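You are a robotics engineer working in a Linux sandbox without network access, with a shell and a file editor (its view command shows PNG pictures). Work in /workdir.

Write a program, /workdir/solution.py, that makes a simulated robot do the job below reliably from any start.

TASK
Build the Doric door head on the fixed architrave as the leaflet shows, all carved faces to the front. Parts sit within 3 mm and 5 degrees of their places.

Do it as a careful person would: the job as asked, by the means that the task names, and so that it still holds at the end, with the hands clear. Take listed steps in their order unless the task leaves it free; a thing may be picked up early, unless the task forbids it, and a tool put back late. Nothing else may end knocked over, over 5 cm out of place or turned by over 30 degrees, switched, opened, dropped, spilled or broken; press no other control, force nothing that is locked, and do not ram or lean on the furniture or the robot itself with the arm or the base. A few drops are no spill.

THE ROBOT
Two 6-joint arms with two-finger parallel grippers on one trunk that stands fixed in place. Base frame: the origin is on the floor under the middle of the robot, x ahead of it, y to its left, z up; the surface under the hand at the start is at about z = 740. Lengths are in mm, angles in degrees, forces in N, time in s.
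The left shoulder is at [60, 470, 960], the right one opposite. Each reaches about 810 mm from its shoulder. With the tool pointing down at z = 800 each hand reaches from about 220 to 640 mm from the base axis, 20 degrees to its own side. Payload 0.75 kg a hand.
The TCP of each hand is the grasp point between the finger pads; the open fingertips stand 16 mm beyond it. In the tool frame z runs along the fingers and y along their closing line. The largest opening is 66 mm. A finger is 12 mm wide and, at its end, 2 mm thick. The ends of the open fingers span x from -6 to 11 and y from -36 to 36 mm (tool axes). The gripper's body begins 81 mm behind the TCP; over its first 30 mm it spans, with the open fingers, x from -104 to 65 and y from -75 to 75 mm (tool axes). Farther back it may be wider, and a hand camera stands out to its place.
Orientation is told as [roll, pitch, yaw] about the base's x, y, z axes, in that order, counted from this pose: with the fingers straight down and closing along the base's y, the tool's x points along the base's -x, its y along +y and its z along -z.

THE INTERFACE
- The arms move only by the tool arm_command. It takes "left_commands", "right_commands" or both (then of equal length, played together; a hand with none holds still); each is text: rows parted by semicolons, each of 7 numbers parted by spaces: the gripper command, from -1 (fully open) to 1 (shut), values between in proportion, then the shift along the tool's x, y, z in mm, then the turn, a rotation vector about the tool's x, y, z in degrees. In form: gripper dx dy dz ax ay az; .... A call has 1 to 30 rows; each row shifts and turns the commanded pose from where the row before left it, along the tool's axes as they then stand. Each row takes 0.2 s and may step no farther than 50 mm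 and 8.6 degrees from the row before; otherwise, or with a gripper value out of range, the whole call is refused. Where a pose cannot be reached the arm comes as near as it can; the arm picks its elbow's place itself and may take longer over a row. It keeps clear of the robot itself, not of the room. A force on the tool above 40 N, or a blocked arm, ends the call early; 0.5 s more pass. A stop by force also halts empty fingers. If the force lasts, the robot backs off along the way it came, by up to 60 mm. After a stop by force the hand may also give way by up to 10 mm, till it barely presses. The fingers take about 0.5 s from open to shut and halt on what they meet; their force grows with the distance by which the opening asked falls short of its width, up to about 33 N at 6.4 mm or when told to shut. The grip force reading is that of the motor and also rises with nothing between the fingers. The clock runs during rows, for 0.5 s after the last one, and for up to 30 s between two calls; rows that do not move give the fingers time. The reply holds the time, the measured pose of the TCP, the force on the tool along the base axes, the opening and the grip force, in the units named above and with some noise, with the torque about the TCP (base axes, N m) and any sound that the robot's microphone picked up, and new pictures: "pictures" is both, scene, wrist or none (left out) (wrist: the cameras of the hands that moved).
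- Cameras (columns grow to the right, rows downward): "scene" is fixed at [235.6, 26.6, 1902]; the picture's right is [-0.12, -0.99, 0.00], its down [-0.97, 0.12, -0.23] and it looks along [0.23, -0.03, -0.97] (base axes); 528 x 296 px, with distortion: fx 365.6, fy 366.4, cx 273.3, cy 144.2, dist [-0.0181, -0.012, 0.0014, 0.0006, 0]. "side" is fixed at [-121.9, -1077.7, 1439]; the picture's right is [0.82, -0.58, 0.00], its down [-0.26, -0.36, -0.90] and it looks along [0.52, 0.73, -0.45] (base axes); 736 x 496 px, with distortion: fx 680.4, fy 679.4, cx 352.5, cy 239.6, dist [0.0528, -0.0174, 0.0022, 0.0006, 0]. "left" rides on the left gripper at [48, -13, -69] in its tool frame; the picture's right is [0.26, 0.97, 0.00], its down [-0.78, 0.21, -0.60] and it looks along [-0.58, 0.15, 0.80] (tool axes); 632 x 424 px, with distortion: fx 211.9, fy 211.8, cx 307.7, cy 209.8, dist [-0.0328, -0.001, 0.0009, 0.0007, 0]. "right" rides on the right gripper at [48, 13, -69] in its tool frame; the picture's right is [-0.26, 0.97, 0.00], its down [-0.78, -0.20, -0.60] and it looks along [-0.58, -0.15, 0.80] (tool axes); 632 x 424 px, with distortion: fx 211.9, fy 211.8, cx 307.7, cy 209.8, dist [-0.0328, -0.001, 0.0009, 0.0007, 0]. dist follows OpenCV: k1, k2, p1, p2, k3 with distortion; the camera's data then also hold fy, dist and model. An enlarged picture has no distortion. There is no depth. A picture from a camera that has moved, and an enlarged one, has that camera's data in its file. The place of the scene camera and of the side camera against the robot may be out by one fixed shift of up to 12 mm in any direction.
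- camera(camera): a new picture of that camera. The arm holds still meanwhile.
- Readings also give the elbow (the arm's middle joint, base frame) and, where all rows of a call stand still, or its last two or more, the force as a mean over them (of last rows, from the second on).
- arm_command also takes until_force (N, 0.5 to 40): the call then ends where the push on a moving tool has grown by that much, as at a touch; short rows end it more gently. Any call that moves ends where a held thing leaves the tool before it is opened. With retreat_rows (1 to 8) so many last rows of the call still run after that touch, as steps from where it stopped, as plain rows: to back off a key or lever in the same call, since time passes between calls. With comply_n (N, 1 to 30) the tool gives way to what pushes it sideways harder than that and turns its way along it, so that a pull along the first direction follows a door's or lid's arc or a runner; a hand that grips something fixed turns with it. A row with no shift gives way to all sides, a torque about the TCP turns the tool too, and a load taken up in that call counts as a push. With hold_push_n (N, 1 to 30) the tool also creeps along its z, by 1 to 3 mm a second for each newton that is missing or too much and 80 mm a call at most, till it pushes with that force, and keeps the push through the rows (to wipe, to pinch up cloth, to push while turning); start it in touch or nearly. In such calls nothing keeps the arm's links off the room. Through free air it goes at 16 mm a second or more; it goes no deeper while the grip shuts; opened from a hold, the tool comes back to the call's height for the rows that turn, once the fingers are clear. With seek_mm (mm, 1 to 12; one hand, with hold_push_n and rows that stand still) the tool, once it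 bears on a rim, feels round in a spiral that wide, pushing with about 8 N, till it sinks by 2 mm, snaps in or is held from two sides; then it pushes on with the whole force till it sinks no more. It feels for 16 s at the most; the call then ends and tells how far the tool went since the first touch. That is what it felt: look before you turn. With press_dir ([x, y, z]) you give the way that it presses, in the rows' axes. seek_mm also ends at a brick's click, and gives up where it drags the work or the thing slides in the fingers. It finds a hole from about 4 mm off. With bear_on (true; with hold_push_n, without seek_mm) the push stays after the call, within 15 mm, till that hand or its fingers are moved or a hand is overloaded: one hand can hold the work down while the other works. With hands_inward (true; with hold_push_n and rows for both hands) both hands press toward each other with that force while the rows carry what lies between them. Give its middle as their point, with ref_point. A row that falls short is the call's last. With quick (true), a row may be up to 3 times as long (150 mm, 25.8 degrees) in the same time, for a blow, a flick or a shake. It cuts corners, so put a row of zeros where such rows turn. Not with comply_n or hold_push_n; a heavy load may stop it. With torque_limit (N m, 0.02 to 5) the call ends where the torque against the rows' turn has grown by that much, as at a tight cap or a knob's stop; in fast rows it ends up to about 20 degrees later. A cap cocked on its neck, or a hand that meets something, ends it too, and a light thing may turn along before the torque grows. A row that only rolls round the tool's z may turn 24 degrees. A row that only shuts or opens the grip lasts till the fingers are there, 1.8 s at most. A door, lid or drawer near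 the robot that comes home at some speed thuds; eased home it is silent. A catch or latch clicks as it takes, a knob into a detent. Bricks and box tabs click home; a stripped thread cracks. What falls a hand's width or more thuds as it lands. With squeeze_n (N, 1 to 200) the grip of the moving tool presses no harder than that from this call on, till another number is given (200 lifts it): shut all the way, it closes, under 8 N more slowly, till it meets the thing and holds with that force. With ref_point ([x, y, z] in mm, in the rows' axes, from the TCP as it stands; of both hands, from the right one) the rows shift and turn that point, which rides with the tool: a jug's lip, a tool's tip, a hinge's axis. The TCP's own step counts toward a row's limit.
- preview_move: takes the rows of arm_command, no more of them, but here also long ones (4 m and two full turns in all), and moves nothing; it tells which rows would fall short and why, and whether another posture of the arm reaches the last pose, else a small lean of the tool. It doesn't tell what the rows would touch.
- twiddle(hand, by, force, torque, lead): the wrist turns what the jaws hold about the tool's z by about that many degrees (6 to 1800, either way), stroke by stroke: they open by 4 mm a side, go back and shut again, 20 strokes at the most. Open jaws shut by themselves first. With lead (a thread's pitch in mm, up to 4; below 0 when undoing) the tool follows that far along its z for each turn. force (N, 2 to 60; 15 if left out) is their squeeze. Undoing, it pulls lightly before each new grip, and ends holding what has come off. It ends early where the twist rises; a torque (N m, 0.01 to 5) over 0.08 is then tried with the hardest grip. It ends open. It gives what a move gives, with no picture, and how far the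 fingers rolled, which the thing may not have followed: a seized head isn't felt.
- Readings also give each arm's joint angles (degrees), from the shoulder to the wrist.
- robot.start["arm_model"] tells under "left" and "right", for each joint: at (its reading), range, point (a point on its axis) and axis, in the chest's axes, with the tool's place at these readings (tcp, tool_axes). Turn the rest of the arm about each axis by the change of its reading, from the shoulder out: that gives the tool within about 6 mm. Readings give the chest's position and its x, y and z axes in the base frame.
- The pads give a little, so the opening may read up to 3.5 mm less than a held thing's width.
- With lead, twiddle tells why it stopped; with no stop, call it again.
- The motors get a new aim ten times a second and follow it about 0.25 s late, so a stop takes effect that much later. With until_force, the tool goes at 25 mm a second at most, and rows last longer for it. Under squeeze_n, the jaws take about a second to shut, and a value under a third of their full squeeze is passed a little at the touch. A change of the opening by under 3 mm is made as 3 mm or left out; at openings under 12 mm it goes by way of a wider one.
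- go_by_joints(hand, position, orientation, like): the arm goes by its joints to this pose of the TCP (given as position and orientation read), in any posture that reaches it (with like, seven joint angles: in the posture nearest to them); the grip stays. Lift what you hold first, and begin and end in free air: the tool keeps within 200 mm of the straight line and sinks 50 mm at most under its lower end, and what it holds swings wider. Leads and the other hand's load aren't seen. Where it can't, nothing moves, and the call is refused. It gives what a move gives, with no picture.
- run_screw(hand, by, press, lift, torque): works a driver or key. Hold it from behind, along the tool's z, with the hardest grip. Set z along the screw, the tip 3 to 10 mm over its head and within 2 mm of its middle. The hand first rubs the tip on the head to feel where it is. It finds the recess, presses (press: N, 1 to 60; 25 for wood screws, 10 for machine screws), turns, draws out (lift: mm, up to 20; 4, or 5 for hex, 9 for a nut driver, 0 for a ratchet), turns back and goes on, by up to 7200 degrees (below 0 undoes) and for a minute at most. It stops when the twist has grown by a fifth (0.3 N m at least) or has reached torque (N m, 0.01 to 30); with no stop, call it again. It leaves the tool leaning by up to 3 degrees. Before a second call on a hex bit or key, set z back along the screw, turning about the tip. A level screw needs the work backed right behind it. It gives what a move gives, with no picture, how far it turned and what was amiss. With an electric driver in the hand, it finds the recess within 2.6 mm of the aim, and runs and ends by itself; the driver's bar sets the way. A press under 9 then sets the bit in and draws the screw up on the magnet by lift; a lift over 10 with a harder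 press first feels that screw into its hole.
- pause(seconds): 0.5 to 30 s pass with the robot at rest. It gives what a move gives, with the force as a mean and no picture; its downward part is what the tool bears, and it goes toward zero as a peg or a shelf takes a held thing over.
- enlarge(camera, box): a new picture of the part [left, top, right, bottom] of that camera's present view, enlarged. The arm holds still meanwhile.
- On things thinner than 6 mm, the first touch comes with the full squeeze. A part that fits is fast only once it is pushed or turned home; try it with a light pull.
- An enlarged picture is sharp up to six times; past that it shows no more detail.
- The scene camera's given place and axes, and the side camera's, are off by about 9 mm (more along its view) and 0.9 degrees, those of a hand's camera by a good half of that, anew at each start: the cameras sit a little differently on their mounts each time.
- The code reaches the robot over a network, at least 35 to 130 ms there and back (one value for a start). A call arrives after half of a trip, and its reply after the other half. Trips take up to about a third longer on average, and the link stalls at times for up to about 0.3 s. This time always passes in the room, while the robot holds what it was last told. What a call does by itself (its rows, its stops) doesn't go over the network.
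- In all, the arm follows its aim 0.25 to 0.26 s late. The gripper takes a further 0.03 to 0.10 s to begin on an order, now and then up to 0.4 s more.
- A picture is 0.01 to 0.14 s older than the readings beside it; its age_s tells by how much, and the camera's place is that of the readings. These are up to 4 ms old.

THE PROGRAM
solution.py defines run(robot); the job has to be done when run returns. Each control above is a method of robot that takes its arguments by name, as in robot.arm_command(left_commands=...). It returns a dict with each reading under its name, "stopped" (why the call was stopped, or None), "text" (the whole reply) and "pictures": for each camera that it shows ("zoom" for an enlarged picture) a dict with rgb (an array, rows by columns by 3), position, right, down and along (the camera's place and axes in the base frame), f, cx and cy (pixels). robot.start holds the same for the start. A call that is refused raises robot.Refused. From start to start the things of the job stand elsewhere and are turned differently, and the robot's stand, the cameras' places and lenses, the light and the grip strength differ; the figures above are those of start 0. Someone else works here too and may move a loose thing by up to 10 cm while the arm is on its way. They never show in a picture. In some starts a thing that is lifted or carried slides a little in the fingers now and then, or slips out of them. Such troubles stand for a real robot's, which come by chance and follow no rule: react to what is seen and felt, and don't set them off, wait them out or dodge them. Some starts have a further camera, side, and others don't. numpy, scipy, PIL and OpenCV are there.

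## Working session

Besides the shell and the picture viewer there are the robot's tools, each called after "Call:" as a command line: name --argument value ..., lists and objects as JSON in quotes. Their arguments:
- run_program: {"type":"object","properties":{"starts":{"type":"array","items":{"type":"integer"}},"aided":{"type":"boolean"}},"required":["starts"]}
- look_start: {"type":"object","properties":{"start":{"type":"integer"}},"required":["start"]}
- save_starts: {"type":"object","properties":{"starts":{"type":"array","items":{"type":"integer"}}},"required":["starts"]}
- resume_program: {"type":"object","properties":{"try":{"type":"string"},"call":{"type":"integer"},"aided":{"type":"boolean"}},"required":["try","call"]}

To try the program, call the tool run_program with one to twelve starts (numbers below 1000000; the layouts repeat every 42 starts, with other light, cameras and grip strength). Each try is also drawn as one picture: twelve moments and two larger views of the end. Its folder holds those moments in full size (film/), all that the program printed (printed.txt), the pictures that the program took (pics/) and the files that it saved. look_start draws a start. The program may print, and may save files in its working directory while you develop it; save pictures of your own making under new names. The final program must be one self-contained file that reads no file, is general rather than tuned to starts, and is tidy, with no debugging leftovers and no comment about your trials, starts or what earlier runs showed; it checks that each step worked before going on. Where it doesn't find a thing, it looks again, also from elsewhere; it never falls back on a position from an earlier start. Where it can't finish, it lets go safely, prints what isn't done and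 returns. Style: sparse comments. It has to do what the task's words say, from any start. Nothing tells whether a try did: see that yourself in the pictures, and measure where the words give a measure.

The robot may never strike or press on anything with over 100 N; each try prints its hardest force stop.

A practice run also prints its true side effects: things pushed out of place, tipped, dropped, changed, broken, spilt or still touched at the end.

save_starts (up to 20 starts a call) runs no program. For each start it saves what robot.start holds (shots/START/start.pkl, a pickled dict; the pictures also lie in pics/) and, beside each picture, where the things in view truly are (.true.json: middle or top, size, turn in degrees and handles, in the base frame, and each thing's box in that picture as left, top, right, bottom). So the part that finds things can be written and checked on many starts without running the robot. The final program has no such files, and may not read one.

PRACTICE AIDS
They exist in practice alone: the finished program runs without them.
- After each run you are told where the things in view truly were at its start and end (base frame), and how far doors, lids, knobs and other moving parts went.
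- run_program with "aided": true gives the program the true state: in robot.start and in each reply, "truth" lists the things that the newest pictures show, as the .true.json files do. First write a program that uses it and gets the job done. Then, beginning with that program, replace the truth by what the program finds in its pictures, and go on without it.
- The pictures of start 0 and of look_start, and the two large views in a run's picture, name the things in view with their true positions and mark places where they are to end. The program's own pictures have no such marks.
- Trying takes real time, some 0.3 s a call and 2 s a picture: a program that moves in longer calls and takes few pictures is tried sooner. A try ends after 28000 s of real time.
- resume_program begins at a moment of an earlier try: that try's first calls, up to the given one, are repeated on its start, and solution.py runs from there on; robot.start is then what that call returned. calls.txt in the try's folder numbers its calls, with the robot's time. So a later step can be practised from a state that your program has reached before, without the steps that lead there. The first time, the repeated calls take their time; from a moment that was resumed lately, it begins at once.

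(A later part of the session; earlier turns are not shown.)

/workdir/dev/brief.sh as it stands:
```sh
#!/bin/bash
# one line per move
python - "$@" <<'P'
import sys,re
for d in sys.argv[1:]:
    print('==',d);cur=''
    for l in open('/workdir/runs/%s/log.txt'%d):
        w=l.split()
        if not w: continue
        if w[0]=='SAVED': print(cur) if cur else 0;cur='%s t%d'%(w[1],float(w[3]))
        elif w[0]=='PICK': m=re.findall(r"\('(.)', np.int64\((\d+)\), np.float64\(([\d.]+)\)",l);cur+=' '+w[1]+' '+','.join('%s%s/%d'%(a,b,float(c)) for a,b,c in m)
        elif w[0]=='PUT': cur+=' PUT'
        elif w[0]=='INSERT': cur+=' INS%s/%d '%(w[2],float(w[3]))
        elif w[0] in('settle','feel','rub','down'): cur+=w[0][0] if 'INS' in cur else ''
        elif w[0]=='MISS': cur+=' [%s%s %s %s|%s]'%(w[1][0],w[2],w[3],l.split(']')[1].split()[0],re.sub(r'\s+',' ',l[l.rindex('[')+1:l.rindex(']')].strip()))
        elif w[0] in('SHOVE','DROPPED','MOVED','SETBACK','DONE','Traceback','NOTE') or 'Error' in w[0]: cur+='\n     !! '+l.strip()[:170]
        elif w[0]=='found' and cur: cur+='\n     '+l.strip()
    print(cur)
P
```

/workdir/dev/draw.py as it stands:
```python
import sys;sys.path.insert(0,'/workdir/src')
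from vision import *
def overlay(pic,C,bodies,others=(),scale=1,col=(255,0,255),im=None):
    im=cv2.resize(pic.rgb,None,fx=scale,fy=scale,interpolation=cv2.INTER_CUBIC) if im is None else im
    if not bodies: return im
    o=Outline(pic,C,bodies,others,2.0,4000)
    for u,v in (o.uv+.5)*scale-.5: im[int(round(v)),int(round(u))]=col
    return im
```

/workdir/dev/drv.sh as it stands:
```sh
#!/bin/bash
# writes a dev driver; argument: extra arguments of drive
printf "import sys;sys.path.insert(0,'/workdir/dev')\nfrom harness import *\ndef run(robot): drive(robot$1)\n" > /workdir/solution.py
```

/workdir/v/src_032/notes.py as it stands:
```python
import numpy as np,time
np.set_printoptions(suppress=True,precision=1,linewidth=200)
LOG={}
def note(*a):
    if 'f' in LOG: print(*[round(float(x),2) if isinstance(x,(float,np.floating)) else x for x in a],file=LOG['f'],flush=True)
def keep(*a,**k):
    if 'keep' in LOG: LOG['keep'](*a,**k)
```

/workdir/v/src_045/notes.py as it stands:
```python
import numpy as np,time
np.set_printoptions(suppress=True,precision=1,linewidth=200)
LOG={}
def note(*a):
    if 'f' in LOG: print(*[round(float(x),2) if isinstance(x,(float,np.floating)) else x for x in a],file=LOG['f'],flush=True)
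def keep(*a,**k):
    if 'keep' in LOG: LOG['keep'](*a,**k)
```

```bash
cd /workdir && cat dev/harness.py | head -80; bash dev/drv.sh ",limit=8"; cat solution.py; df -h /workdir | tail -1; du -sh runs
```

```text
import sys,os,time,traceback;sys.path.insert(0,'/workdir/dev')
from spy import *
import notes
from job import *
from draw import overlay
class Stop(Exception): pass
def start(robot,spy=True,base=0,until=None,limit=99):
    r=Spy(robot) if spy else robot;notes.LOG['f']=open('log.txt','w');n=[0];f=open('seen.pkl','wb')
    def keep(tag,pics,C=None,bodies=None,extra=None):
        if tag=='state':
            save(pics,r,base)
            if until and until(pics): raise Stop
            return
        if tag=='setback':
            note('SETBACK',r.n+base,str(pics).replace('a move was stopped: stopped ','')[:110]);n[0]+=1
            if not isinstance(pics,Setback): note(traceback.format_exc())
            if n[0]>=limit: raise Stop
            return
        if tag=='survey': cv2.imwrite('survey%d.jpg'%r.n,overlay(pics,C,bodies)[...,::-1]);return
        d=dict(tag=tag,n=r.n,k=len(pics),C=C,bodies=[(b.kind,b.T.copy(),b.seat) for b in bodies])
        if tag=='look': d.update(arm=extra.name,tool=extra.tool(),gap=extra.gap,q=extra.q,x=extra.x,held=bodies.index(extra.held) if extra.held else None);notes.note('   #',r.n)
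        pickle.dump(d,f);f.flush()
    notes.LOG['keep']=keep
    return r
def save(J,r,base=0):
    J.robot=None;s=J.__dict__.pop('sight',None);pickle.dump(J,open('state%d.pkl'%(r.n+base),'wb'));J.robot=r;J.sight=s;note('SAVED',r.n+base,'t',r.t,'real',r.real,'cpu',time.process_time())
def restore(path,r):
    J=pickle.load(open(path,'rb'));J.robot=r
    for b in J.bodies: b.shape=SHAPES[b.kind];b.__dict__.setdefault('doubtful',False)
    if 'eye' not in J.__dict__:
        first=pickle.load(open(os.path.dirname(path)+'/calls.pkl','rb'))[2]
        if 'scene' in first['pictures']: J.eye=vec(*first['pictures']['scene']['position'])
    for k,v in Job(R0).__dict__.items(): J.__dict__.setdefault(k,v)
    for a in J.both: a.calibrated=True
    return J
class R0: start=pickle.load(open('/workdir/shots/0/start.pkl','rb'))
def drive(robot,state=None,limit=14,until=None,before=None):
    base=int(state.split('state')[-1][:-4]) if state else 0;r=start(robot,True,base,until,limit)
    J=restore('/workdir/runs/'+state,r) if state else Job(r)
    try:
        if before: before(J)
        J.work();J.finish();note('DONE',J.undone())
    except Stop: note('DONE stopped')
    except Exception: note(traceback.format_exc())
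    save(J,r,base)
def dropper(p,seed=0,kinds=None,lo=0.1):
    "practice only: lets carried parts fall, to exercise the recovery"
    def before(J):
        import random
        R=random.Random(seed+int(abs(J.robot.start['left_position'][0])*10));cls=type(J);carry=cls.carry;follow=cls.follow;S={}
        def my_carry(self,arms,T):
            S['on']=arms if R.random()<p and (not kinds or arms[0].held.kind in kinds) else None
            try: return carry(self,arms,T)
            finally: S['on']=None
        def my_follow(self,paths,rest=1,learn=1.0):
            arms=S.get('on')
            if not arms or rest!=2 or arms[0] not in paths: return follow(self,paths,rest,learn)
            S['on']=None;n=len(paths[arms[0]]);k=max(1,int(R.uniform(lo,1.05)*n));arm=R.choice(arms)
            follow(self,{a:P[:k] for a,P in paths.items()},0)
            body=arm.held;note('DROPPED',body.kind,body.middle,k,n)
            held={a:a.held for a in self.both}
            for a in self.both: a.held=None
            self.grip({arm:66},3);self.grip({arm:0},1)
            for a in self.both: a.held=held[a]
            raise Setback('test drop')
        cls.carry=my_carry;cls.follow=my_follow
    return before
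import sys;sys.path.insert(0,'/workdir/dev')
from harness import *
def run(robot): drive(robot,limit=8)
/dev/vda        252G   20G   62G  25% /
17G	runs
```

Call:
run_program --starts '[91,52,53,54,55,56,58,59,60,61]'

```text
start 91: the program ran to its end; ended at 1198 s after 778 calls; force stops 0; side effects: none; picture: runs/049_start91/film.png
truly, at the start (base frame, mm): grooved triglyph middle [366.0, -300.0, 779.0], turned -114.0 degrees; grooved triglyph middle [407.0, -430.0, 779.0], turned -125.0 degrees; grooved triglyph middle [520.0, -333.0, 779.0], turned -76.0 degrees; grooved triglyph middle [572.0, -466.0, 779.0], turned -99.0 degrees; rosette panel middle [613.0, -293.0, 773.0], turned -83.0 degrees; rosette panel middle [643.0, -474.0, 773.0], turned -63.0 degrees; rosette panel middle [694.0, -272.0, 773.0], turned -85.0 degrees; slotted dentil band middle [697.0, 251.0, 762.0], turned -4.0 degrees; dovetailed dentil middle [332.0, 66.0, 751.0], turned -105.0 degrees; dovetailed dentil middle [477.0, 182.0, 751.0], turned -89.0 degrees; dovetailed dentil middle [464.0, 114.0, 751.0], turned -66.0 degrees; dovetailed dentil middle [406.0, 9.0, 751.0], turned -90.0 degrees; dovetailed dentil middle [478.0, -58.0, 751.0], turned -65.0 degrees; dovetailed dentil middle [510.0, 12.0, 751.0], turned -63.0 degrees; dovetailed dentil middle [454.0, -136.0, 751.0], turned -97.0 degrees; dovetailed dentil middle [357.0, -165.0, 751.0], turned -120.0 degrees
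truly, at the end (base frame, mm): grooved triglyph middle [570.0, 151.0, 837.0], turned -90.0 degrees; grooved triglyph middle [570.0, -77.0, 837.0], turned -90.0 degrees; grooved triglyph middle [570.0, 37.0, 837.0], turned -90.0 degrees; grooved triglyph middle [570.0, -191.0, 837.0], turned -90.0 degrees; rosette panel middle [570.0, -20.0, 831.0], turned -90.0 degrees; rosette panel middle [570.0, 94.0, 831.0], turned -90.0 degrees; rosette panel middle [570.0, -134.0, 831.0], turned -90.0 degrees; slotted dentil band middle [568.0, -19.0, 886.0], turned -90.0 degrees; dovetailed dentil middle [543.0, 106.0, 888.0], turned -90.0 degrees; dovetailed dentil middle [543.0, 56.0, 888.0], turned -90.0 degrees; dovetailed dentil middle [543.0, 156.0, 888.0], turned -90.0 degrees; dovetailed dentil middle [543.0, 6.0, 888.0], turned -90.0 degrees; dovetailed dentil middle [543.0, -94.0, 888.0], turned -90.0 degrees; dovetailed dentil middle [543.0, -44.0, 888.0], turned -90.0 degrees; dovetailed dentil middle [543.0, -194.0, 888.0], turned -90.0 degrees; dovetailed dentil middle [543.0, -144.0, 888.0], turned -90.0 degrees
Setback: the triglyph is not where it was
The door head is built.

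start 52: the program ran to its end; ended at 1167 s after 734 calls; force stops 0; side effects: none; picture: runs/049_start52/film.png
truly, at the start (base frame, mm): grooved triglyph middle [431.0, -307.0, 779.0], turned -110.0 degrees; grooved triglyph middle [423.0, -429.0, 779.0], turned -79.0 degrees; grooved triglyph middle [550.0, -314.0, 779.0], turned -81.0 degrees; grooved triglyph middle [521.0, -421.0, 779.0], turned -106.0 degrees; rosette panel middle [633.0, -327.0, 773.0], turned -83.0 degrees; rosette panel middle [606.0, -457.0, 773.0], turned -81.0 degrees; rosette panel middle [717.0, -363.0, 773.0], turned -89.0 degrees; slotted dentil band middle [699.0, 240.0, 762.0], turned -5.0 degrees; dovetailed dentil middle [440.0, 187.0, 751.0], turned -98.0 degrees; dovetailed dentil middle [503.0, 81.0, 751.0], turned -62.0 degrees; dovetailed dentil middle [508.0, -12.0, 751.0], turned -69.0 degrees; dovetailed dentil middle [444.0, 49.0, 751.0], turned -106.0 degrees; dovetailed dentil middle [505.0, -120.0, 751.0], turned -109.0 degrees; dovetailed dentil middle [381.0, -72.0, 751.0], turned -106.0 degrees; dovetailed dentil middle [430.0, -168.0, 751.0], turned -82.0 degrees; dovetailed dentil middle [493.0, -196.0, 751.0], turned -105.0 degrees
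truly, at the end (base frame, mm): grooved triglyph middle [570.0, -77.0, 837.0], turned -90.0 degrees; grooved triglyph middle [570.0, 151.0, 837.0], turned -90.0 degrees; grooved triglyph middle [570.0, 37.0, 837.0], turned -90.0 degrees; grooved triglyph middle [570.0, -191.0, 837.0], turned -90.0 degrees; rosette panel middle [570.0, -20.0, 831.0], turned -90.0 degrees; rosette panel middle [570.0, -134.0, 831.0], turned -90.0 degrees; rosette panel middle [570.0, 94.0, 831.0], turned -90.0 degrees; slotted dentil band middle [569.0, -19.0, 886.0], turned -90.0 degrees; dovetailed dentil middle [543.0, 106.0, 888.0], turned -90.0 degrees; dovetailed dentil middle [543.0, 6.0, 888.0], turned -90.0 degrees; dovetailed dentil middle [544.0, -144.0, 888.0], turned -90.0 degrees; dovetailed dentil middle [543.0, 156.0, 888.0], turned -90.0 degrees; dovetailed dentil middle [543.0, -44.0, 888.0], turned -90.0 degrees; dovetailed dentil middle [543.0, 56.0, 888.0], turned -90.0 degrees; dovetailed dentil middle [544.0, -194.0, 888.0], turned -90.0 degrees; dovetailed dentil middle [543.0, -94.0, 888.0], turned -90.0 degrees
The door head is built.

start 53: the program ran to its end; ended at 1144 s after 717 calls; force stops 0; side effects: none; picture: runs/049_start53/film.png
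truly, at the start (base frame, mm): grooved triglyph middle [372.0, -324.0, 779.0], turned -103.0 degrees; grooved triglyph middle [394.0, -446.0, 779.0], turned -67.0 degrees; grooved triglyph middle [443.0, -344.0, 779.0], turned -117.0 degrees; grooved triglyph middle [479.0, -428.0, 779.0], turned -103.0 degrees; rosette panel middle [616.0, -321.0, 773.0], turned -119.0 degrees; rosette panel middle [685.0, -464.0, 773.0], turned -66.0 degrees; rosette panel middle [687.0, -321.0, 773.0], turned -99.0 degrees; slotted dentil band middle [703.0, 218.0, 762.0], turned -10.0 degrees; dovetailed dentil middle [365.0, 129.0, 751.0], turned -70.0 degrees; dovetailed dentil middle [451.0, 159.0, 751.0], turned -112.0 degrees; dovetailed dentil middle [408.0, 67.0, 751.0], turned -127.0 degrees; dovetailed dentil middle [508.0, 39.0, 751.0], turned -91.0 degrees; dovetailed dentil middle [498.0, -14.0, 751.0], turned -107.0 degrees; dovetailed dentil middle [394.0, 4.0, 751.0], turned -64.0 degrees; dovetailed dentil middle [375.0, -81.0, 751.0], turned -108.0 degrees; dovetailed dentil middle [402.0, -232.0, 751.0], turned -116.0 degrees
truly, at the end (base frame, mm): grooved triglyph middle [570.0, 151.0, 837.0], turned -90.0 degrees; grooved triglyph middle [570.0, 37.0, 837.0], turned -90.0 degrees; grooved triglyph middle [570.0, -77.0, 837.0], turned -90.0 degrees; grooved triglyph middle [570.0, -191.0, 837.0], turned -90.0 degrees; rosette panel middle [570.0, -20.0, 831.0], turned -90.0 degrees; rosette panel middle [571.0, 94.0, 831.0], turned -90.0 degrees; rosette panel middle [570.0, -135.0, 831.0], turned -90.0 degrees; slotted dentil band middle [568.0, -20.0, 886.0], turned -90.0 degrees; dovetailed dentil middle [543.0, -45.0, 888.0], turned -90.0 degrees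; dovetailed dentil middle [543.0, 155.0, 888.0], turned -90.0 degrees; dovetailed dentil middle [543.0, 105.0, 888.0], turned -90.0 degrees; dovetailed dentil middle [543.0, 5.0, 888.0], turned -90.0 degrees; dovetailed dentil middle [543.0, 55.0, 888.0], turned -90.0 degrees; dovetailed dentil middle [543.0, -195.0, 888.0], turned -90.0 degrees; dovetailed dentil middle [543.0, -95.0, 888.0], turned -90.0 degrees; dovetailed dentil middle [543.0, -145.0, 888.0], turned -90.0 degrees
The door head is built.

start 54: the program ran to its end; ended at 1180 s after 775 calls; force stops 0; side effects: none; picture: runs/049_start54/film.png
truly, at the start (base frame, mm): grooved triglyph middle [384.0, -230.0, 779.0], turned -109.0 degrees; grooved triglyph middle [381.0, -361.0, 779.0], turned -57.0 degrees; grooved triglyph middle [523.0, -328.0, 779.0], turned -74.0 degrees; grooved triglyph middle [575.0, -428.0, 779.0], turned -83.0 degrees; rosette panel middle [617.0, -304.0, 773.0], turned -70.0 degrees; rosette panel middle [653.0, -408.0, 773.0], turned -87.0 degrees; rosette panel middle [679.0, -290.0, 773.0], turned -90.0 degrees; slotted dentil band middle [612.0, 246.0, 762.0], turned -1.0 degrees; dovetailed dentil middle [361.0, 64.0, 751.0], turned -86.0 degrees; dovetailed dentil middle [511.0, 63.0, 751.0], turned -111.0 degrees; dovetailed dentil middle [443.0, 116.0, 751.0], turned -66.0 degrees; dovetailed dentil middle [448.0, 50.0, 751.0], turned -87.0 degrees; dovetailed dentil middle [413.0, -53.0, 751.0], turned -98.0 degrees; dovetailed dentil middle [490.0, -81.0, 751.0], turned -106.0 degrees; dovetailed dentil middle [343.0, -83.0, 751.0], turned -116.0 degrees; dovetailed dentil middle [487.0, -223.0, 751.0], turned -120.0 degrees
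truly, at the end (base frame, mm): grooved triglyph middle [570.0, -77.0, 837.0], turned -90.0 degrees; grooved triglyph middle [570.0, 151.0, 837.0], turned -90.0 degrees; grooved triglyph middle [570.0, 37.0, 837.0], turned -90.0 degrees; grooved triglyph middle [570.0, -191.0, 837.0], turned -90.0 degrees; rosette panel middle [570.0, -134.0, 831.0], turned -90.0 degrees; rosette panel middle [570.0, -20.0, 831.0], turned -90.0 degrees; rosette panel middle [571.0, 94.0, 831.0], turned -90.0 degrees; slotted dentil band middle [569.0, -21.0, 886.0], turned -90.0 degrees; dovetailed dentil middle [543.0, -46.0, 888.0], turned -90.0 degrees; dovetailed dentil middle [543.0, 54.0, 888.0], turned -90.0 degrees; dovetailed dentil middle [543.0, 154.0, 888.0], turned -90.0 degrees; dovetailed dentil middle [543.0, 104.0, 888.0], turned -90.0 degrees; dovetailed dentil middle [543.0, -146.0, 888.0], turned -90.0 degrees; dovetailed dentil middle [543.0, 4.0, 888.0], turned -90.0 degrees; dovetailed dentil middle [543.0, -196.0, 888.0], turned -90.0 degrees; dovetailed dentil middle [543.0, -96.0, 888.0], turned -90.0 degrees
Setback: the triglyph is not where it was
The door head is built.

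start 55: the program ran to its end; ended at 1211 s after 784 calls; force stops 0; side effects: none; picture: runs/049_start55/film.png
truly, at the start (base frame, mm): grooved triglyph middle [468.0, -329.0, 779.0], turned -86.0 degrees; grooved triglyph middle [460.0, -470.0, 779.0], turned -96.0 degrees; grooved triglyph middle [529.0, -302.0, 779.0], turned -84.0 degrees; grooved triglyph middle [532.0, -459.0, 779.0], turned -117.0 degrees; rosette panel middle [649.0, -254.0, 773.0], turned -76.0 degrees; rosette panel middle [620.0, -394.0, 773.0], turned -73.0 degrees; rosette panel middle [706.0, -362.0, 773.0], turned -93.0 degrees; slotted dentil band middle [720.0, 237.0, 762.0], turned 3.0 degrees; dovetailed dentil middle [364.0, 153.0, 751.0], turned -63.0 degrees; dovetailed dentil middle [407.0, 95.0, 751.0], turned -72.0 degrees; dovetailed dentil middle [485.0, 146.0, 751.0], turned -77.0 degrees; dovetailed dentil middle [488.0, 38.0, 751.0], turned -83.0 degrees; dovetailed dentil middle [514.0, -104.0, 751.0], turned -126.0 degrees; dovetailed dentil middle [391.0, 0.0, 751.0], turned -95.0 degrees; dovetailed dentil middle [434.0, -111.0, 751.0], turned -136.0 degrees; dovetailed dentil middle [450.0, -265.0, 751.0], turned -89.0 degrees
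truly, at the end (base frame, mm): grooved triglyph middle [570.0, 151.0, 837.0], turned -90.0 degrees; grooved triglyph middle [570.0, 37.0, 837.0], turned -90.0 degrees; grooved triglyph middle [570.0, -191.0, 837.0], turned -90.0 degrees; grooved triglyph middle [570.0, -77.0, 837.0], turned -90.0 degrees; rosette panel middle [570.0, -134.0, 831.0], turned -90.0 degrees; rosette panel middle [570.0, -20.0, 831.0], turned -90.0 degrees; rosette panel middle [570.0, 95.0, 831.0], turned -90.0 degrees; slotted dentil band middle [569.0, -20.0, 886.0], turned -90.0 degrees; dovetailed dentil middle [543.0, 155.0, 888.0], turned -90.0 degrees; dovetailed dentil middle [543.0, -45.0, 888.0], turned -90.0 degrees; dovetailed dentil middle [543.0, 105.0, 888.0], turned -90.0 degrees; dovetailed dentil middle [543.0, 55.0, 888.0], turned -90.0 degrees; dovetailed dentil middle [543.0, 5.0, 888.0], turned -90.0 degrees; dovetailed dentil middle [543.0, -95.0, 888.0], turned -90.0 degrees; dovetailed dentil middle [543.0, -195.0, 888.0], turned -90.0 degrees; dovetailed dentil middle [543.0, -145.0, 888.0], turned -90.0 degrees
Setback: there is no way for the right hand
Setback: a part has been moved
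The door head is built.

start 56: the program ran to its end; ended at 1150 s after 738 calls; force stops 0; side effects: none; picture: runs/049_start56/film.png
truly, at the start (base frame, mm): grooved triglyph middle [387.0, -195.0, 779.0], turned -89.0 degrees; grooved triglyph middle [438.0, -396.0, 779.0], turned -125.0 degrees; grooved triglyph middle [641.0, -247.0, 779.0], turned -62.0 degrees; grooved triglyph middle [614.0, -452.0, 779.0], turned -69.0 degrees; rosette panel middle [633.0, -335.0, 773.0], turned -109.0 degrees; rosette panel middle [683.0, -464.0, 773.0], turned -90.0 degrees; rosette panel middle [703.0, -354.0, 773.0], turned -94.0 degrees; slotted dentil band middle [558.0, 257.0, 762.0], turned -1.0 degrees; dovetailed dentil middle [414.0, 191.0, 751.0], turned -49.0 degrees; dovetailed dentil middle [509.0, 27.0, 751.0], turned -130.0 degrees; dovetailed dentil middle [449.0, 86.0, 751.0], turned -118.0 degrees; dovetailed dentil middle [513.0, -70.0, 751.0], turned -77.0 degrees; dovetailed dentil middle [416.0, -8.0, 751.0], turned -108.0 degrees; dovetailed dentil middle [460.0, -91.0, 751.0], turned -53.0 degrees; dovetailed dentil middle [380.0, -75.0, 751.0], turned -124.0 degrees; dovetailed dentil middle [466.0, -218.0, 751.0], turned -92.0 degrees
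truly, at the end (base frame, mm): grooved triglyph middle [570.0, -77.0, 837.0], turned -90.0 degrees; grooved triglyph middle [570.0, 151.0, 837.0], turned -90.0 degrees; grooved triglyph middle [570.0, -191.0, 837.0], turned -90.0 degrees; grooved triglyph middle [570.0, 37.0, 837.0], turned -90.0 degrees; rosette panel middle [571.0, -134.0, 831.0], turned -90.0 degrees; rosette panel middle [570.0, -20.0, 831.0], turned -90.0 degrees; rosette panel middle [570.0, 94.0, 831.0], turned -90.0 degrees; slotted dentil band middle [569.0, -19.0, 886.0], turned -90.0 degrees; dovetailed dentil middle [544.0, 56.0, 888.0], turned -90.0 degrees; dovetailed dentil middle [544.0, 156.0, 888.0], turned -90.0 degrees; dovetailed dentil middle [544.0, 106.0, 888.0], turned -90.0 degrees; dovetailed dentil middle [544.0, -44.0, 888.0], turned -90.0 degrees; dovetailed dentil middle [544.0, -94.0, 888.0], turned -90.0 degrees; dovetailed dentil middle [544.0, -144.0, 888.0], turned -90.0 degrees; dovetailed dentil middle [544.0, 6.0, 888.0], turned -90.0 degrees; dovetailed dentil middle [544.0, -194.0, 888.0], turned -90.0 degrees
Setback: the panel is not where it was
The door head is built.

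start 58: the program ran to its end; ended at 1156 s after 754 calls; force stops 0; side effects: none; picture: runs/049_start58/film.png
truly, at the start (base frame, mm): grooved triglyph middle [384.0, -341.0, 779.0], turned -66.0 degrees; grooved triglyph middle [439.0, -489.0, 779.0], turned -62.0 degrees; grooved triglyph middle [496.0, -387.0, 779.0], turned -93.0 degrees; grooved triglyph middle [528.0, -561.0, 779.0], turned -89.0 degrees; rosette panel middle [683.0, -310.0, 773.0], turned -123.0 degrees; rosette panel middle [618.0, -527.0, 773.0], turned -85.0 degrees; rosette panel middle [620.0, -413.0, 773.0], turned -78.0 degrees; slotted dentil band middle [706.0, 150.0, 762.0], turned 0.0 degrees; dovetailed dentil middle [370.0, -17.0, 751.0], turned -81.0 degrees; dovetailed dentil middle [508.0, -89.0, 751.0], turned -110.0 degrees; dovetailed dentil middle [378.0, -122.0, 751.0], turned -95.0 degrees; dovetailed dentil middle [480.0, -34.0, 751.0], turned -48.0 degrees; dovetailed dentil middle [509.0, -186.0, 751.0], turned -114.0 degrees; dovetailed dentil middle [444.0, -196.0, 751.0], turned -95.0 degrees; dovetailed dentil middle [345.0, -172.0, 751.0], turned -107.0 degrees; dovetailed dentil middle [461.0, -315.0, 751.0], turned -55.0 degrees
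truly, at the end (base frame, mm): grooved triglyph middle [570.0, 51.0, 837.0], turned -90.0 degrees; grooved triglyph middle [570.0, -63.0, 837.0], turned -90.0 degrees; grooved triglyph middle [570.0, -291.0, 837.0], turned -90.0 degrees; grooved triglyph middle [570.0, -177.0, 837.0], turned -90.0 degrees; rosette panel middle [571.0, -6.0, 831.0], turned -90.0 degrees; rosette panel middle [571.0, -120.0, 831.0], turned -90.0 degrees; rosette panel middle [571.0, -234.0, 831.0], turned -90.0 degrees; slotted dentil band middle [569.0, -120.0, 886.0], turned -90.0 degrees; dovetailed dentil middle [543.0, 55.0, 888.0], turned -90.0 degrees; dovetailed dentil middle [544.0, -45.0, 888.0], turned -90.0 degrees; dovetailed dentil middle [544.0, -295.0, 888.0], turned -90.0 degrees; dovetailed dentil middle [544.0, -145.0, 888.0], turned -90.0 degrees; dovetailed dentil middle [544.0, 5.0, 888.0], turned -90.0 degrees; dovetailed dentil middle [544.0, -195.0, 888.0], turned -90.0 degrees; dovetailed dentil middle [544.0, -245.0, 888.0], turned -90.0 degrees; dovetailed dentil middle [544.0, -95.0, 888.0], turned -90.0 degrees
Setback: the panel is not where it was
Setback: a move was stopped: stopped in row 5 (right hand): the held thing left the tool; the commanded pose is now the measured one
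The door head is built.

start 59: the program ran to its end; ended at 1547 s after 499 calls; force stops 0; side effects: none; picture: runs/049_start59/film.png
truly, at the start (base frame, mm): grooved triglyph middle [450.0, -318.0, 779.0], turned -102.0 degrees; grooved triglyph middle [363.0, -426.0, 779.0], turned -108.0 degrees; grooved triglyph middle [563.0, -319.0, 779.0], turned -83.0 degrees; grooved triglyph middle [550.0, -461.0, 779.0], turned -115.0 degrees; rosette panel middle [645.0, -230.0, 773.0], turned -118.0 degrees; rosette panel middle [634.0, -372.0, 773.0], turned -92.0 degrees; rosette panel middle [693.0, -393.0, 773.0], turned -100.0 degrees; slotted dentil band middle [731.0, 250.0, 762.0], turned -6.0 degrees; dovetailed dentil middle [335.0, 67.0, 751.0], turned -71.0 degrees; dovetailed dentil middle [493.0, 132.0, 751.0], turned -123.0 degrees; dovetailed dentil middle [501.0, 6.0, 751.0], turned -115.0 degrees; dovetailed dentil middle [402.0, -23.0, 751.0], turned -104.0 degrees; dovetailed dentil middle [512.0, -81.0, 751.0], turned -103.0 degrees; dovetailed dentil middle [427.0, -93.0, 751.0], turned -64.0 degrees; dovetailed dentil middle [511.0, -192.0, 751.0], turned -124.0 degrees; dovetailed dentil middle [376.0, -204.0, 751.0], turned -83.0 degrees
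truly, at the end (base frame, mm): grooved triglyph middle [570.0, -77.0, 837.0], turned -90.0 degrees; grooved triglyph middle [267.0, -27.0, 779.0], turned -121.0 degrees; grooved triglyph middle [570.0, -191.0, 837.0], turned -90.0 degrees; grooved triglyph middle [233.0, 6.0, 779.0], turned 149.0 degrees; rosette panel middle [645.0, -230.0, 773.0], turned -118.0 degrees; rosette panel middle [634.0, -372.0, 773.0], turned -92.0 degrees; rosette panel middle [693.0, -393.0, 773.0], turned -100.0 degrees; slotted dentil band middle [731.0, 250.0, 762.0], turned -6.0 degrees; dovetailed dentil middle [335.0, 67.0, 751.0], turned -71.0 degrees; dovetailed dentil middle [422.0, 119.0, 751.0], turned -122.0 degrees; dovetailed dentil middle [501.0, 6.0, 751.0], turned -115.0 degrees; dovetailed dentil middle [402.0, -23.0, 751.0], turned -104.0 degrees; dovetailed dentil middle [512.0, -81.0, 751.0], turned -103.0 degrees; dovetailed dentil middle [427.0, -93.0, 751.0], turned -64.0 degrees; dovetailed dentil middle [511.0, -192.0, 751.0], turned -124.0 degrees; dovetailed dentil middle [376.0, -204.0, 751.0], turned -83.0 degrees
Setback: a crown is missing
Setback: the triglyph did not stay where it was put
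Setback: the triglyph did not stay where it was put
Setback: a triglyph is missing
Setback: a triglyph is missing
Setback: a triglyph is missing
Setback: a triglyph is missing

start 60: the program ran to its end; ended at 1203 s after 749 calls; force stops 0; side effects: none; picture: runs/049_start60/film.png
truly, at the start (base frame, mm): grooved triglyph middle [373.0, -311.0, 779.0], turned -56.0 degrees; grooved triglyph middle [442.0, -413.0, 779.0], turned -65.0 degrees; grooved triglyph middle [543.0, -308.0, 779.0], turned -128.0 degrees; grooved triglyph middle [517.0, -433.0, 779.0], turned -103.0 degrees; rosette panel middle [717.0, -220.0, 773.0], turned -88.0 degrees; rosette panel middle [627.0, -320.0, 773.0], turned -72.0 degrees; rosette panel middle [723.0, -375.0, 773.0], turned -91.0 degrees; slotted dentil band middle [578.0, 265.0, 762.0], turned -1.0 degrees; dovetailed dentil middle [368.0, 112.0, 751.0], turned -123.0 degrees; dovetailed dentil middle [494.0, 145.0, 751.0], turned -90.0 degrees; dovetailed dentil middle [472.0, 72.0, 751.0], turned -88.0 degrees; dovetailed dentil middle [515.0, -10.0, 751.0], turned -80.0 degrees; dovetailed dentil middle [452.0, -12.0, 751.0], turned -72.0 degrees; dovetailed dentil middle [500.0, -99.0, 751.0], turned -100.0 degrees; dovetailed dentil middle [431.0, -121.0, 751.0], turned -116.0 degrees; dovetailed dentil middle [375.0, -177.0, 751.0], turned -90.0 degrees
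truly, at the end (base frame, mm): grooved triglyph middle [570.0, 151.0, 837.0], turned -90.0 degrees; grooved triglyph middle [570.0, 37.0, 837.0], turned -90.0 degrees; grooved triglyph middle [570.0, -77.0, 837.0], turned -90.0 degrees; grooved triglyph middle [570.0, -191.0, 837.0], turned -90.0 degrees; rosette panel middle [570.0, 94.0, 831.0], turned -90.0 degrees; rosette panel middle [570.0, -134.0, 831.0], turned -90.0 degrees; rosette panel middle [570.0, -21.0, 831.0], turned -90.0 degrees; slotted dentil band middle [569.0, -20.0, 886.0], turned -90.0 degrees; dovetailed dentil middle [543.0, 155.0, 888.0], turned -90.0 degrees; dovetailed dentil middle [543.0, 55.0, 888.0], turned -90.0 degrees; dovetailed dentil middle [543.0, 105.0, 888.0], turned -90.0 degrees; dovetailed dentil middle [543.0, 5.0, 888.0], turned -90.0 degrees; dovetailed dentil middle [543.0, -145.0, 888.0], turned -90.0 degrees; dovetailed dentil middle [543.0, -45.0, 888.0], turned -90.0 degrees; dovetailed dentil middle [543.0, -95.0, 888.0], turned -90.0 degrees; dovetailed dentil middle [543.0, -195.0, 888.0], turned -90.0 degrees
The door head is built.

start 61: the program ran to its end; ended at 1269 s after 797 calls; force stops 0; side effects: none; picture: runs/049_start61/film.png
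truly, at the start (base frame, mm): grooved triglyph middle [377.0, -287.0, 779.0], turned -74.0 degrees; grooved triglyph middle [440.0, -320.0, 779.0], turned -92.0 degrees; grooved triglyph middle [556.0, -327.0, 779.0], turned -128.0 degrees; grooved triglyph middle [585.0, -434.0, 779.0], turned -80.0 degrees; rosette panel middle [627.0, -264.0, 773.0], turned -85.0 degrees; rosette panel middle [654.0, -433.0, 773.0], turned -98.0 degrees; rosette panel middle [700.0, -264.0, 773.0], turned -46.0 degrees; slotted dentil band middle [598.0, 250.0, 762.0], turned -2.0 degrees; dovetailed dentil middle [388.0, 180.0, 751.0], turned -107.0 degrees; dovetailed dentil middle [362.0, 60.0, 751.0], turned -68.0 degrees; dovetailed dentil middle [400.0, -30.0, 751.0], turned -89.0 degrees; dovetailed dentil middle [464.0, 86.0, 751.0], turned -93.0 degrees; dovetailed dentil middle [453.0, -22.0, 751.0], turned -63.0 degrees; dovetailed dentil middle [472.0, -82.0, 751.0], turned -55.0 degrees; dovetailed dentil middle [389.0, -178.0, 751.0], turned -125.0 degrees; dovetailed dentil middle [507.0, -222.0, 751.0], turned -116.0 degrees
truly, at the end (base frame, mm): grooved triglyph middle [570.0, 151.0, 837.0], turned -90.0 degrees; grooved triglyph middle [570.0, 37.0, 837.0], turned -90.0 degrees; grooved triglyph middle [570.0, -77.0, 837.0], turned -90.0 degrees; grooved triglyph middle [570.0, -191.0, 837.0], turned -90.0 degrees; rosette panel middle [571.0, -134.0, 831.0], turned -90.0 degrees; rosette panel middle [570.0, -20.0, 831.0], turned -90.0 degrees; rosette panel middle [570.0, 95.0, 831.0], turned -90.0 degrees; slotted dentil band middle [569.0, -19.0, 886.0], turned -90.0 degrees; dovetailed dentil middle [543.0, 156.0, 888.0], turned -90.0 degrees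; dovetailed dentil middle [543.0, 106.0, 888.0], turned -90.0 degrees; dovetailed dentil middle [543.0, 6.0, 888.0], turned -90.0 degrees; dovetailed dentil middle [543.0, 56.0, 888.0], turned -90.0 degrees; dovetailed dentil middle [543.0, -194.0, 888.0], turned -90.0 degrees; dovetailed dentil middle [543.0, -94.0, 888.0], turned -90.0 degrees; dovetailed dentil middle [543.0, -144.0, 888.0], turned -90.0 degrees; dovetailed dentil middle [543.0, -44.0, 888.0], turned -90.0 degrees
Setback: the triglyph is not where it was
Setback: a move was stopped: stopped in row 6 (left hand): the held thing left the tool; the commanded pose is now the measured one
The door head is built.
```

```bash
cd /workdir && cat dev/b.sh dev/seg.sh; bash dev/b.sh 049_start59 | head -100; ls runs/049_start59
```

```text
#!/bin/bash
bash /workdir/dev/brief.sh "$@" | sed -E 's/s{3,}/S/g; s/f{3,}/F/g; s/ t[0-9]+ / /; s/-0\. /0 /g; s/ 0\. / 0 /g' | cut -c1-230
#!/bin/bash
# log between two saved states
awk -v a="$2" -v b="$3" '$1=="SAVED"&&$2>=a{p=1} $1=="SAVED"&&$2>=b{p=0} p' /workdir/runs/$1/log.txt | sed -E 's/ +/ /g; s/-0\. /0 /g; s/-0\.\]/0]/g; s/array//g; s/,//g; s/np\.(int|float)64//g' | awk '$1=="look"{printf "L%s/%s ",$4,$6;next} $1=="#"{printf "#%s ",$2;next} $1=="facing"{next} {print}' | cut -c1-150
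== 049_start59
50 t136
     !! SETBACK 51 a crown is missing
     found triglyph 0.24 [ 376.6 -447.3  779. ] [  0    0  -106.9]
     found triglyph 0.22 [ 461.8 -338.2  779. ] [  0    0  -100.7]
67 t145
69 t156
71 dentil l29/28 PUT
89 triglyph r223/40 INS3/0 Sffd [t3 0.45 0.45|0.1 0.1 0.1 0.1 0 0.]
119 triglyph r7/52 INS2/0 ssffd [t2 0.42 0.42|-0.3 -0.1 0.2 0 -0.1 -0.2]
142 triglyph r289/40 PUT
     !! SETBACK 158 the triglyph did not stay where it was put
174 triglyph r1/52 PUT
     !! SETBACK 189 the triglyph did not stay where it was put
205 t344
221 t400
     !! SETBACK 251 a triglyph is missing
267 t577
283 t631
     !! SETBACK 313 a triglyph is missing
329 t816
345 t871
     !! SETBACK 375 a triglyph is missing
391 t1063
407 t1119
     !! SETBACK 437 a triglyph is missing
453 t1314
469 t1374
     !! SETBACK 499 a triglyph is missing
     !! DONE stopped
499 t1546
calls.pkl
calls.txt
film
film.png
log.txt
pics
printed.txt
seen.pkl
solution.py
state119.pkl
state142.pkl
state174.pkl
state205.pkl
state221.pkl
state267.pkl
state283.pkl
state329.pkl
state345.pkl
state391.pkl
state407.pkl
state453.pkl
state469.pkl
state499.pkl
state50.pkl
state67.pkl
state69.pkl
state71.pkl
state89.pkl
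survey174.jpg
survey18.jpg
survey205.jpg
survey267.jpg
survey329.jpg
survey391.jpg
survey453.jpg
survey67.jpg
```

```bash
cd /workdir && head -60 runs/049_start59/log.txt | cut -c1-220
```

```text
  found leaflet 0.59 [ 866.5 -392.   867. ] [  0.    0.  -85.5]
  found architrave 0.42 [578.  -54.8 775. ] [ -0.1   0.1 -88.8]
  found corona 0.65 [646.9 318.2 753.3] [ 0.1 -0.   1.5]
  found band 0.53 [731.4 217.9 762.5] [ 0.   0.  -4.6]
  found triglyph 0.3 [ 566.5 -491.3  779. ] [  -0.    -0.1 -114.1]
  found triglyph 0.23 [ 577.1 -349.2  779. ] [ -0.1   0.  -82. ]
  found triglyph 0.22 [ 380.2 -459.9  779. ] [  -0.    -0.1 -106.9]
  found triglyph 0.22 [ 465.  -351.2  779. ] [  -0.   -0. -101.]
  found panel 0.57 [ 648.8 -401.4  772.5] [ -0.   -0.  -90.9]
  found panel 0.49 [ 707.6 -420.8  772.5] [ -0.   -0.1 -98.9]
  found panel 0.46 [ 656.9 -258.6  772.5] [  -0.    -0.1 -117.6]
  found dentil 0.35 [ 437.8 -128.5  751.5] [ -0.    0.  -63.1]
  found dentil 0.35 [498.4  95.3 751.5] [  -0.     0.  -121.9]
  found dentil 0.34 [ 389.1 -239.8  751.5] [ -0.    0.  -81.3]
  found dentil 0.32 [343.9  27.7 751.5] [ -0.    0.  -70.5]
  found dentil 0.32 [411.8 -59.2 751.5] [  -0.     0.  -102.4]
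  found dentil 0.3 [ 521.5 -114.1  751.5] [  -0.    -0.  -101.4]
  found dentil 0.3 [509.3 -28.6 751.5] [  -0.     0.  -114.7]
  found dentil 0.26 [ 522.7 -224.1  751.5] [  -0.    -0.  -122.2]
scene [ 0.3 -1.2 13.2  0.5  0.1  0. ] 0.55
  found leaflet 0.6 [ 864.8 -381.1  867. ] [  0.    0.  -85.5]
  found architrave 0.52 [575.4 -40.6 775. ] [ -0.    0.1 -88.8]
  found corona 0.68 [642.7 334.5 753.4] [0.1 0.  1.6]
  found band 0.63 [730.9 233.  762.5] [ 0.  -0.  -4.6]
  found triglyph 0.34 [ 564.6 -482.3  779. ] [   0.   -0. -114.]
  found triglyph 0.26 [ 575.1 -339.5  779. ] [ -0.    0.  -81.8]
  found triglyph 0.24 [ 376.9 -450.9  779. ] [  -0.    -0.  -106.7]
  found triglyph 0.23 [ 462.2 -341.5  779. ] [  -0.    -0.  -100.6]
  found panel 0.61 [ 647.3 -391.8  772.5] [ -0.   -0.  -90.8]
  found panel 0.55 [ 655.5 -248.1  772.5] [  -0.    -0.  -117.5]
  found panel 0.53 [ 706.7 -411.3  772.5] [ -0.   -0.1 -98.9]
  found dentil 0.37 [495.  109.1 751.5] [  -0.     0.  -121.8]
  found dentil 0.36 [ 434.3 -117.   751.5] [ -0.    0.  -62.7]
  found dentil 0.35 [ 385.3 -229.2  751.5] [ -0.    0.  -81.1]
  found dentil 0.34 [506.2 -16.1 751.5] [   0.     0.  -113.8]
  found dentil 0.34 [407.8 -47.1 751.5] [  -0.     0.  -102.4]
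  found dentil 0.32 [ 518.6 -102.3  751.5] [  -0.    -0.  -101.8]
  found dentil 0.32 [339.2  40.6 751.5] [ -0.    0.  -70.5]
  found dentil 0.28 [ 520.1 -213.2  751.5] [   0.    -0.  -122.7]
scene [ 0.  -0.3 12.8  0.6  0.1  0. ] 0.56
   facing corona 10.11
   facing triglyph 23.77 22.03 5.73
  refit triglyph 0.41 114 [ 0.  0. -0. -0. -0. -0.]
   facing triglyph 24.25 16.14 12.11
  refit triglyph 0.4 120 [ 0.  0. -0. -0.  0.  0.]
   facing triglyph 31.03 14.74 20.28
  refit triglyph 0.4 154 [-0.  0. -0. -0. -0. -0.]
   facing triglyph 25.13 15.78 13.34
  refit triglyph 0.39 133 [ 0.  0. -0. -0.  0. -0.]
  look l blur 20.46 score 0.43 695 [  9.7 -21.1   3.    0.9   0.5   0. ] []
   # 20
  look l blur 8.22 score 0.42 613 [-5.7 -0.1  0.8 -0.3 -0.1 -0.1] []
   # 22
  look l blur 4.71 score 0.45 519 [-1.8 -2.3 -2.2  1.   0.   0.4] []
   # 25
  look l blur 2.51 score 0.41 971 [-1.1 -0.1 -1.2  0.2  0.1 -0.1] []
   # 27
  look l blur 1.67 score 0.43 879 [ 0.6 -0.7  0.7 -0.   0.   0. ] []
   # 30
  look l blur 1.45 score 0.52 497 [-0.1  0.  -0.2 -0.1 -0.  -0.1] []
```

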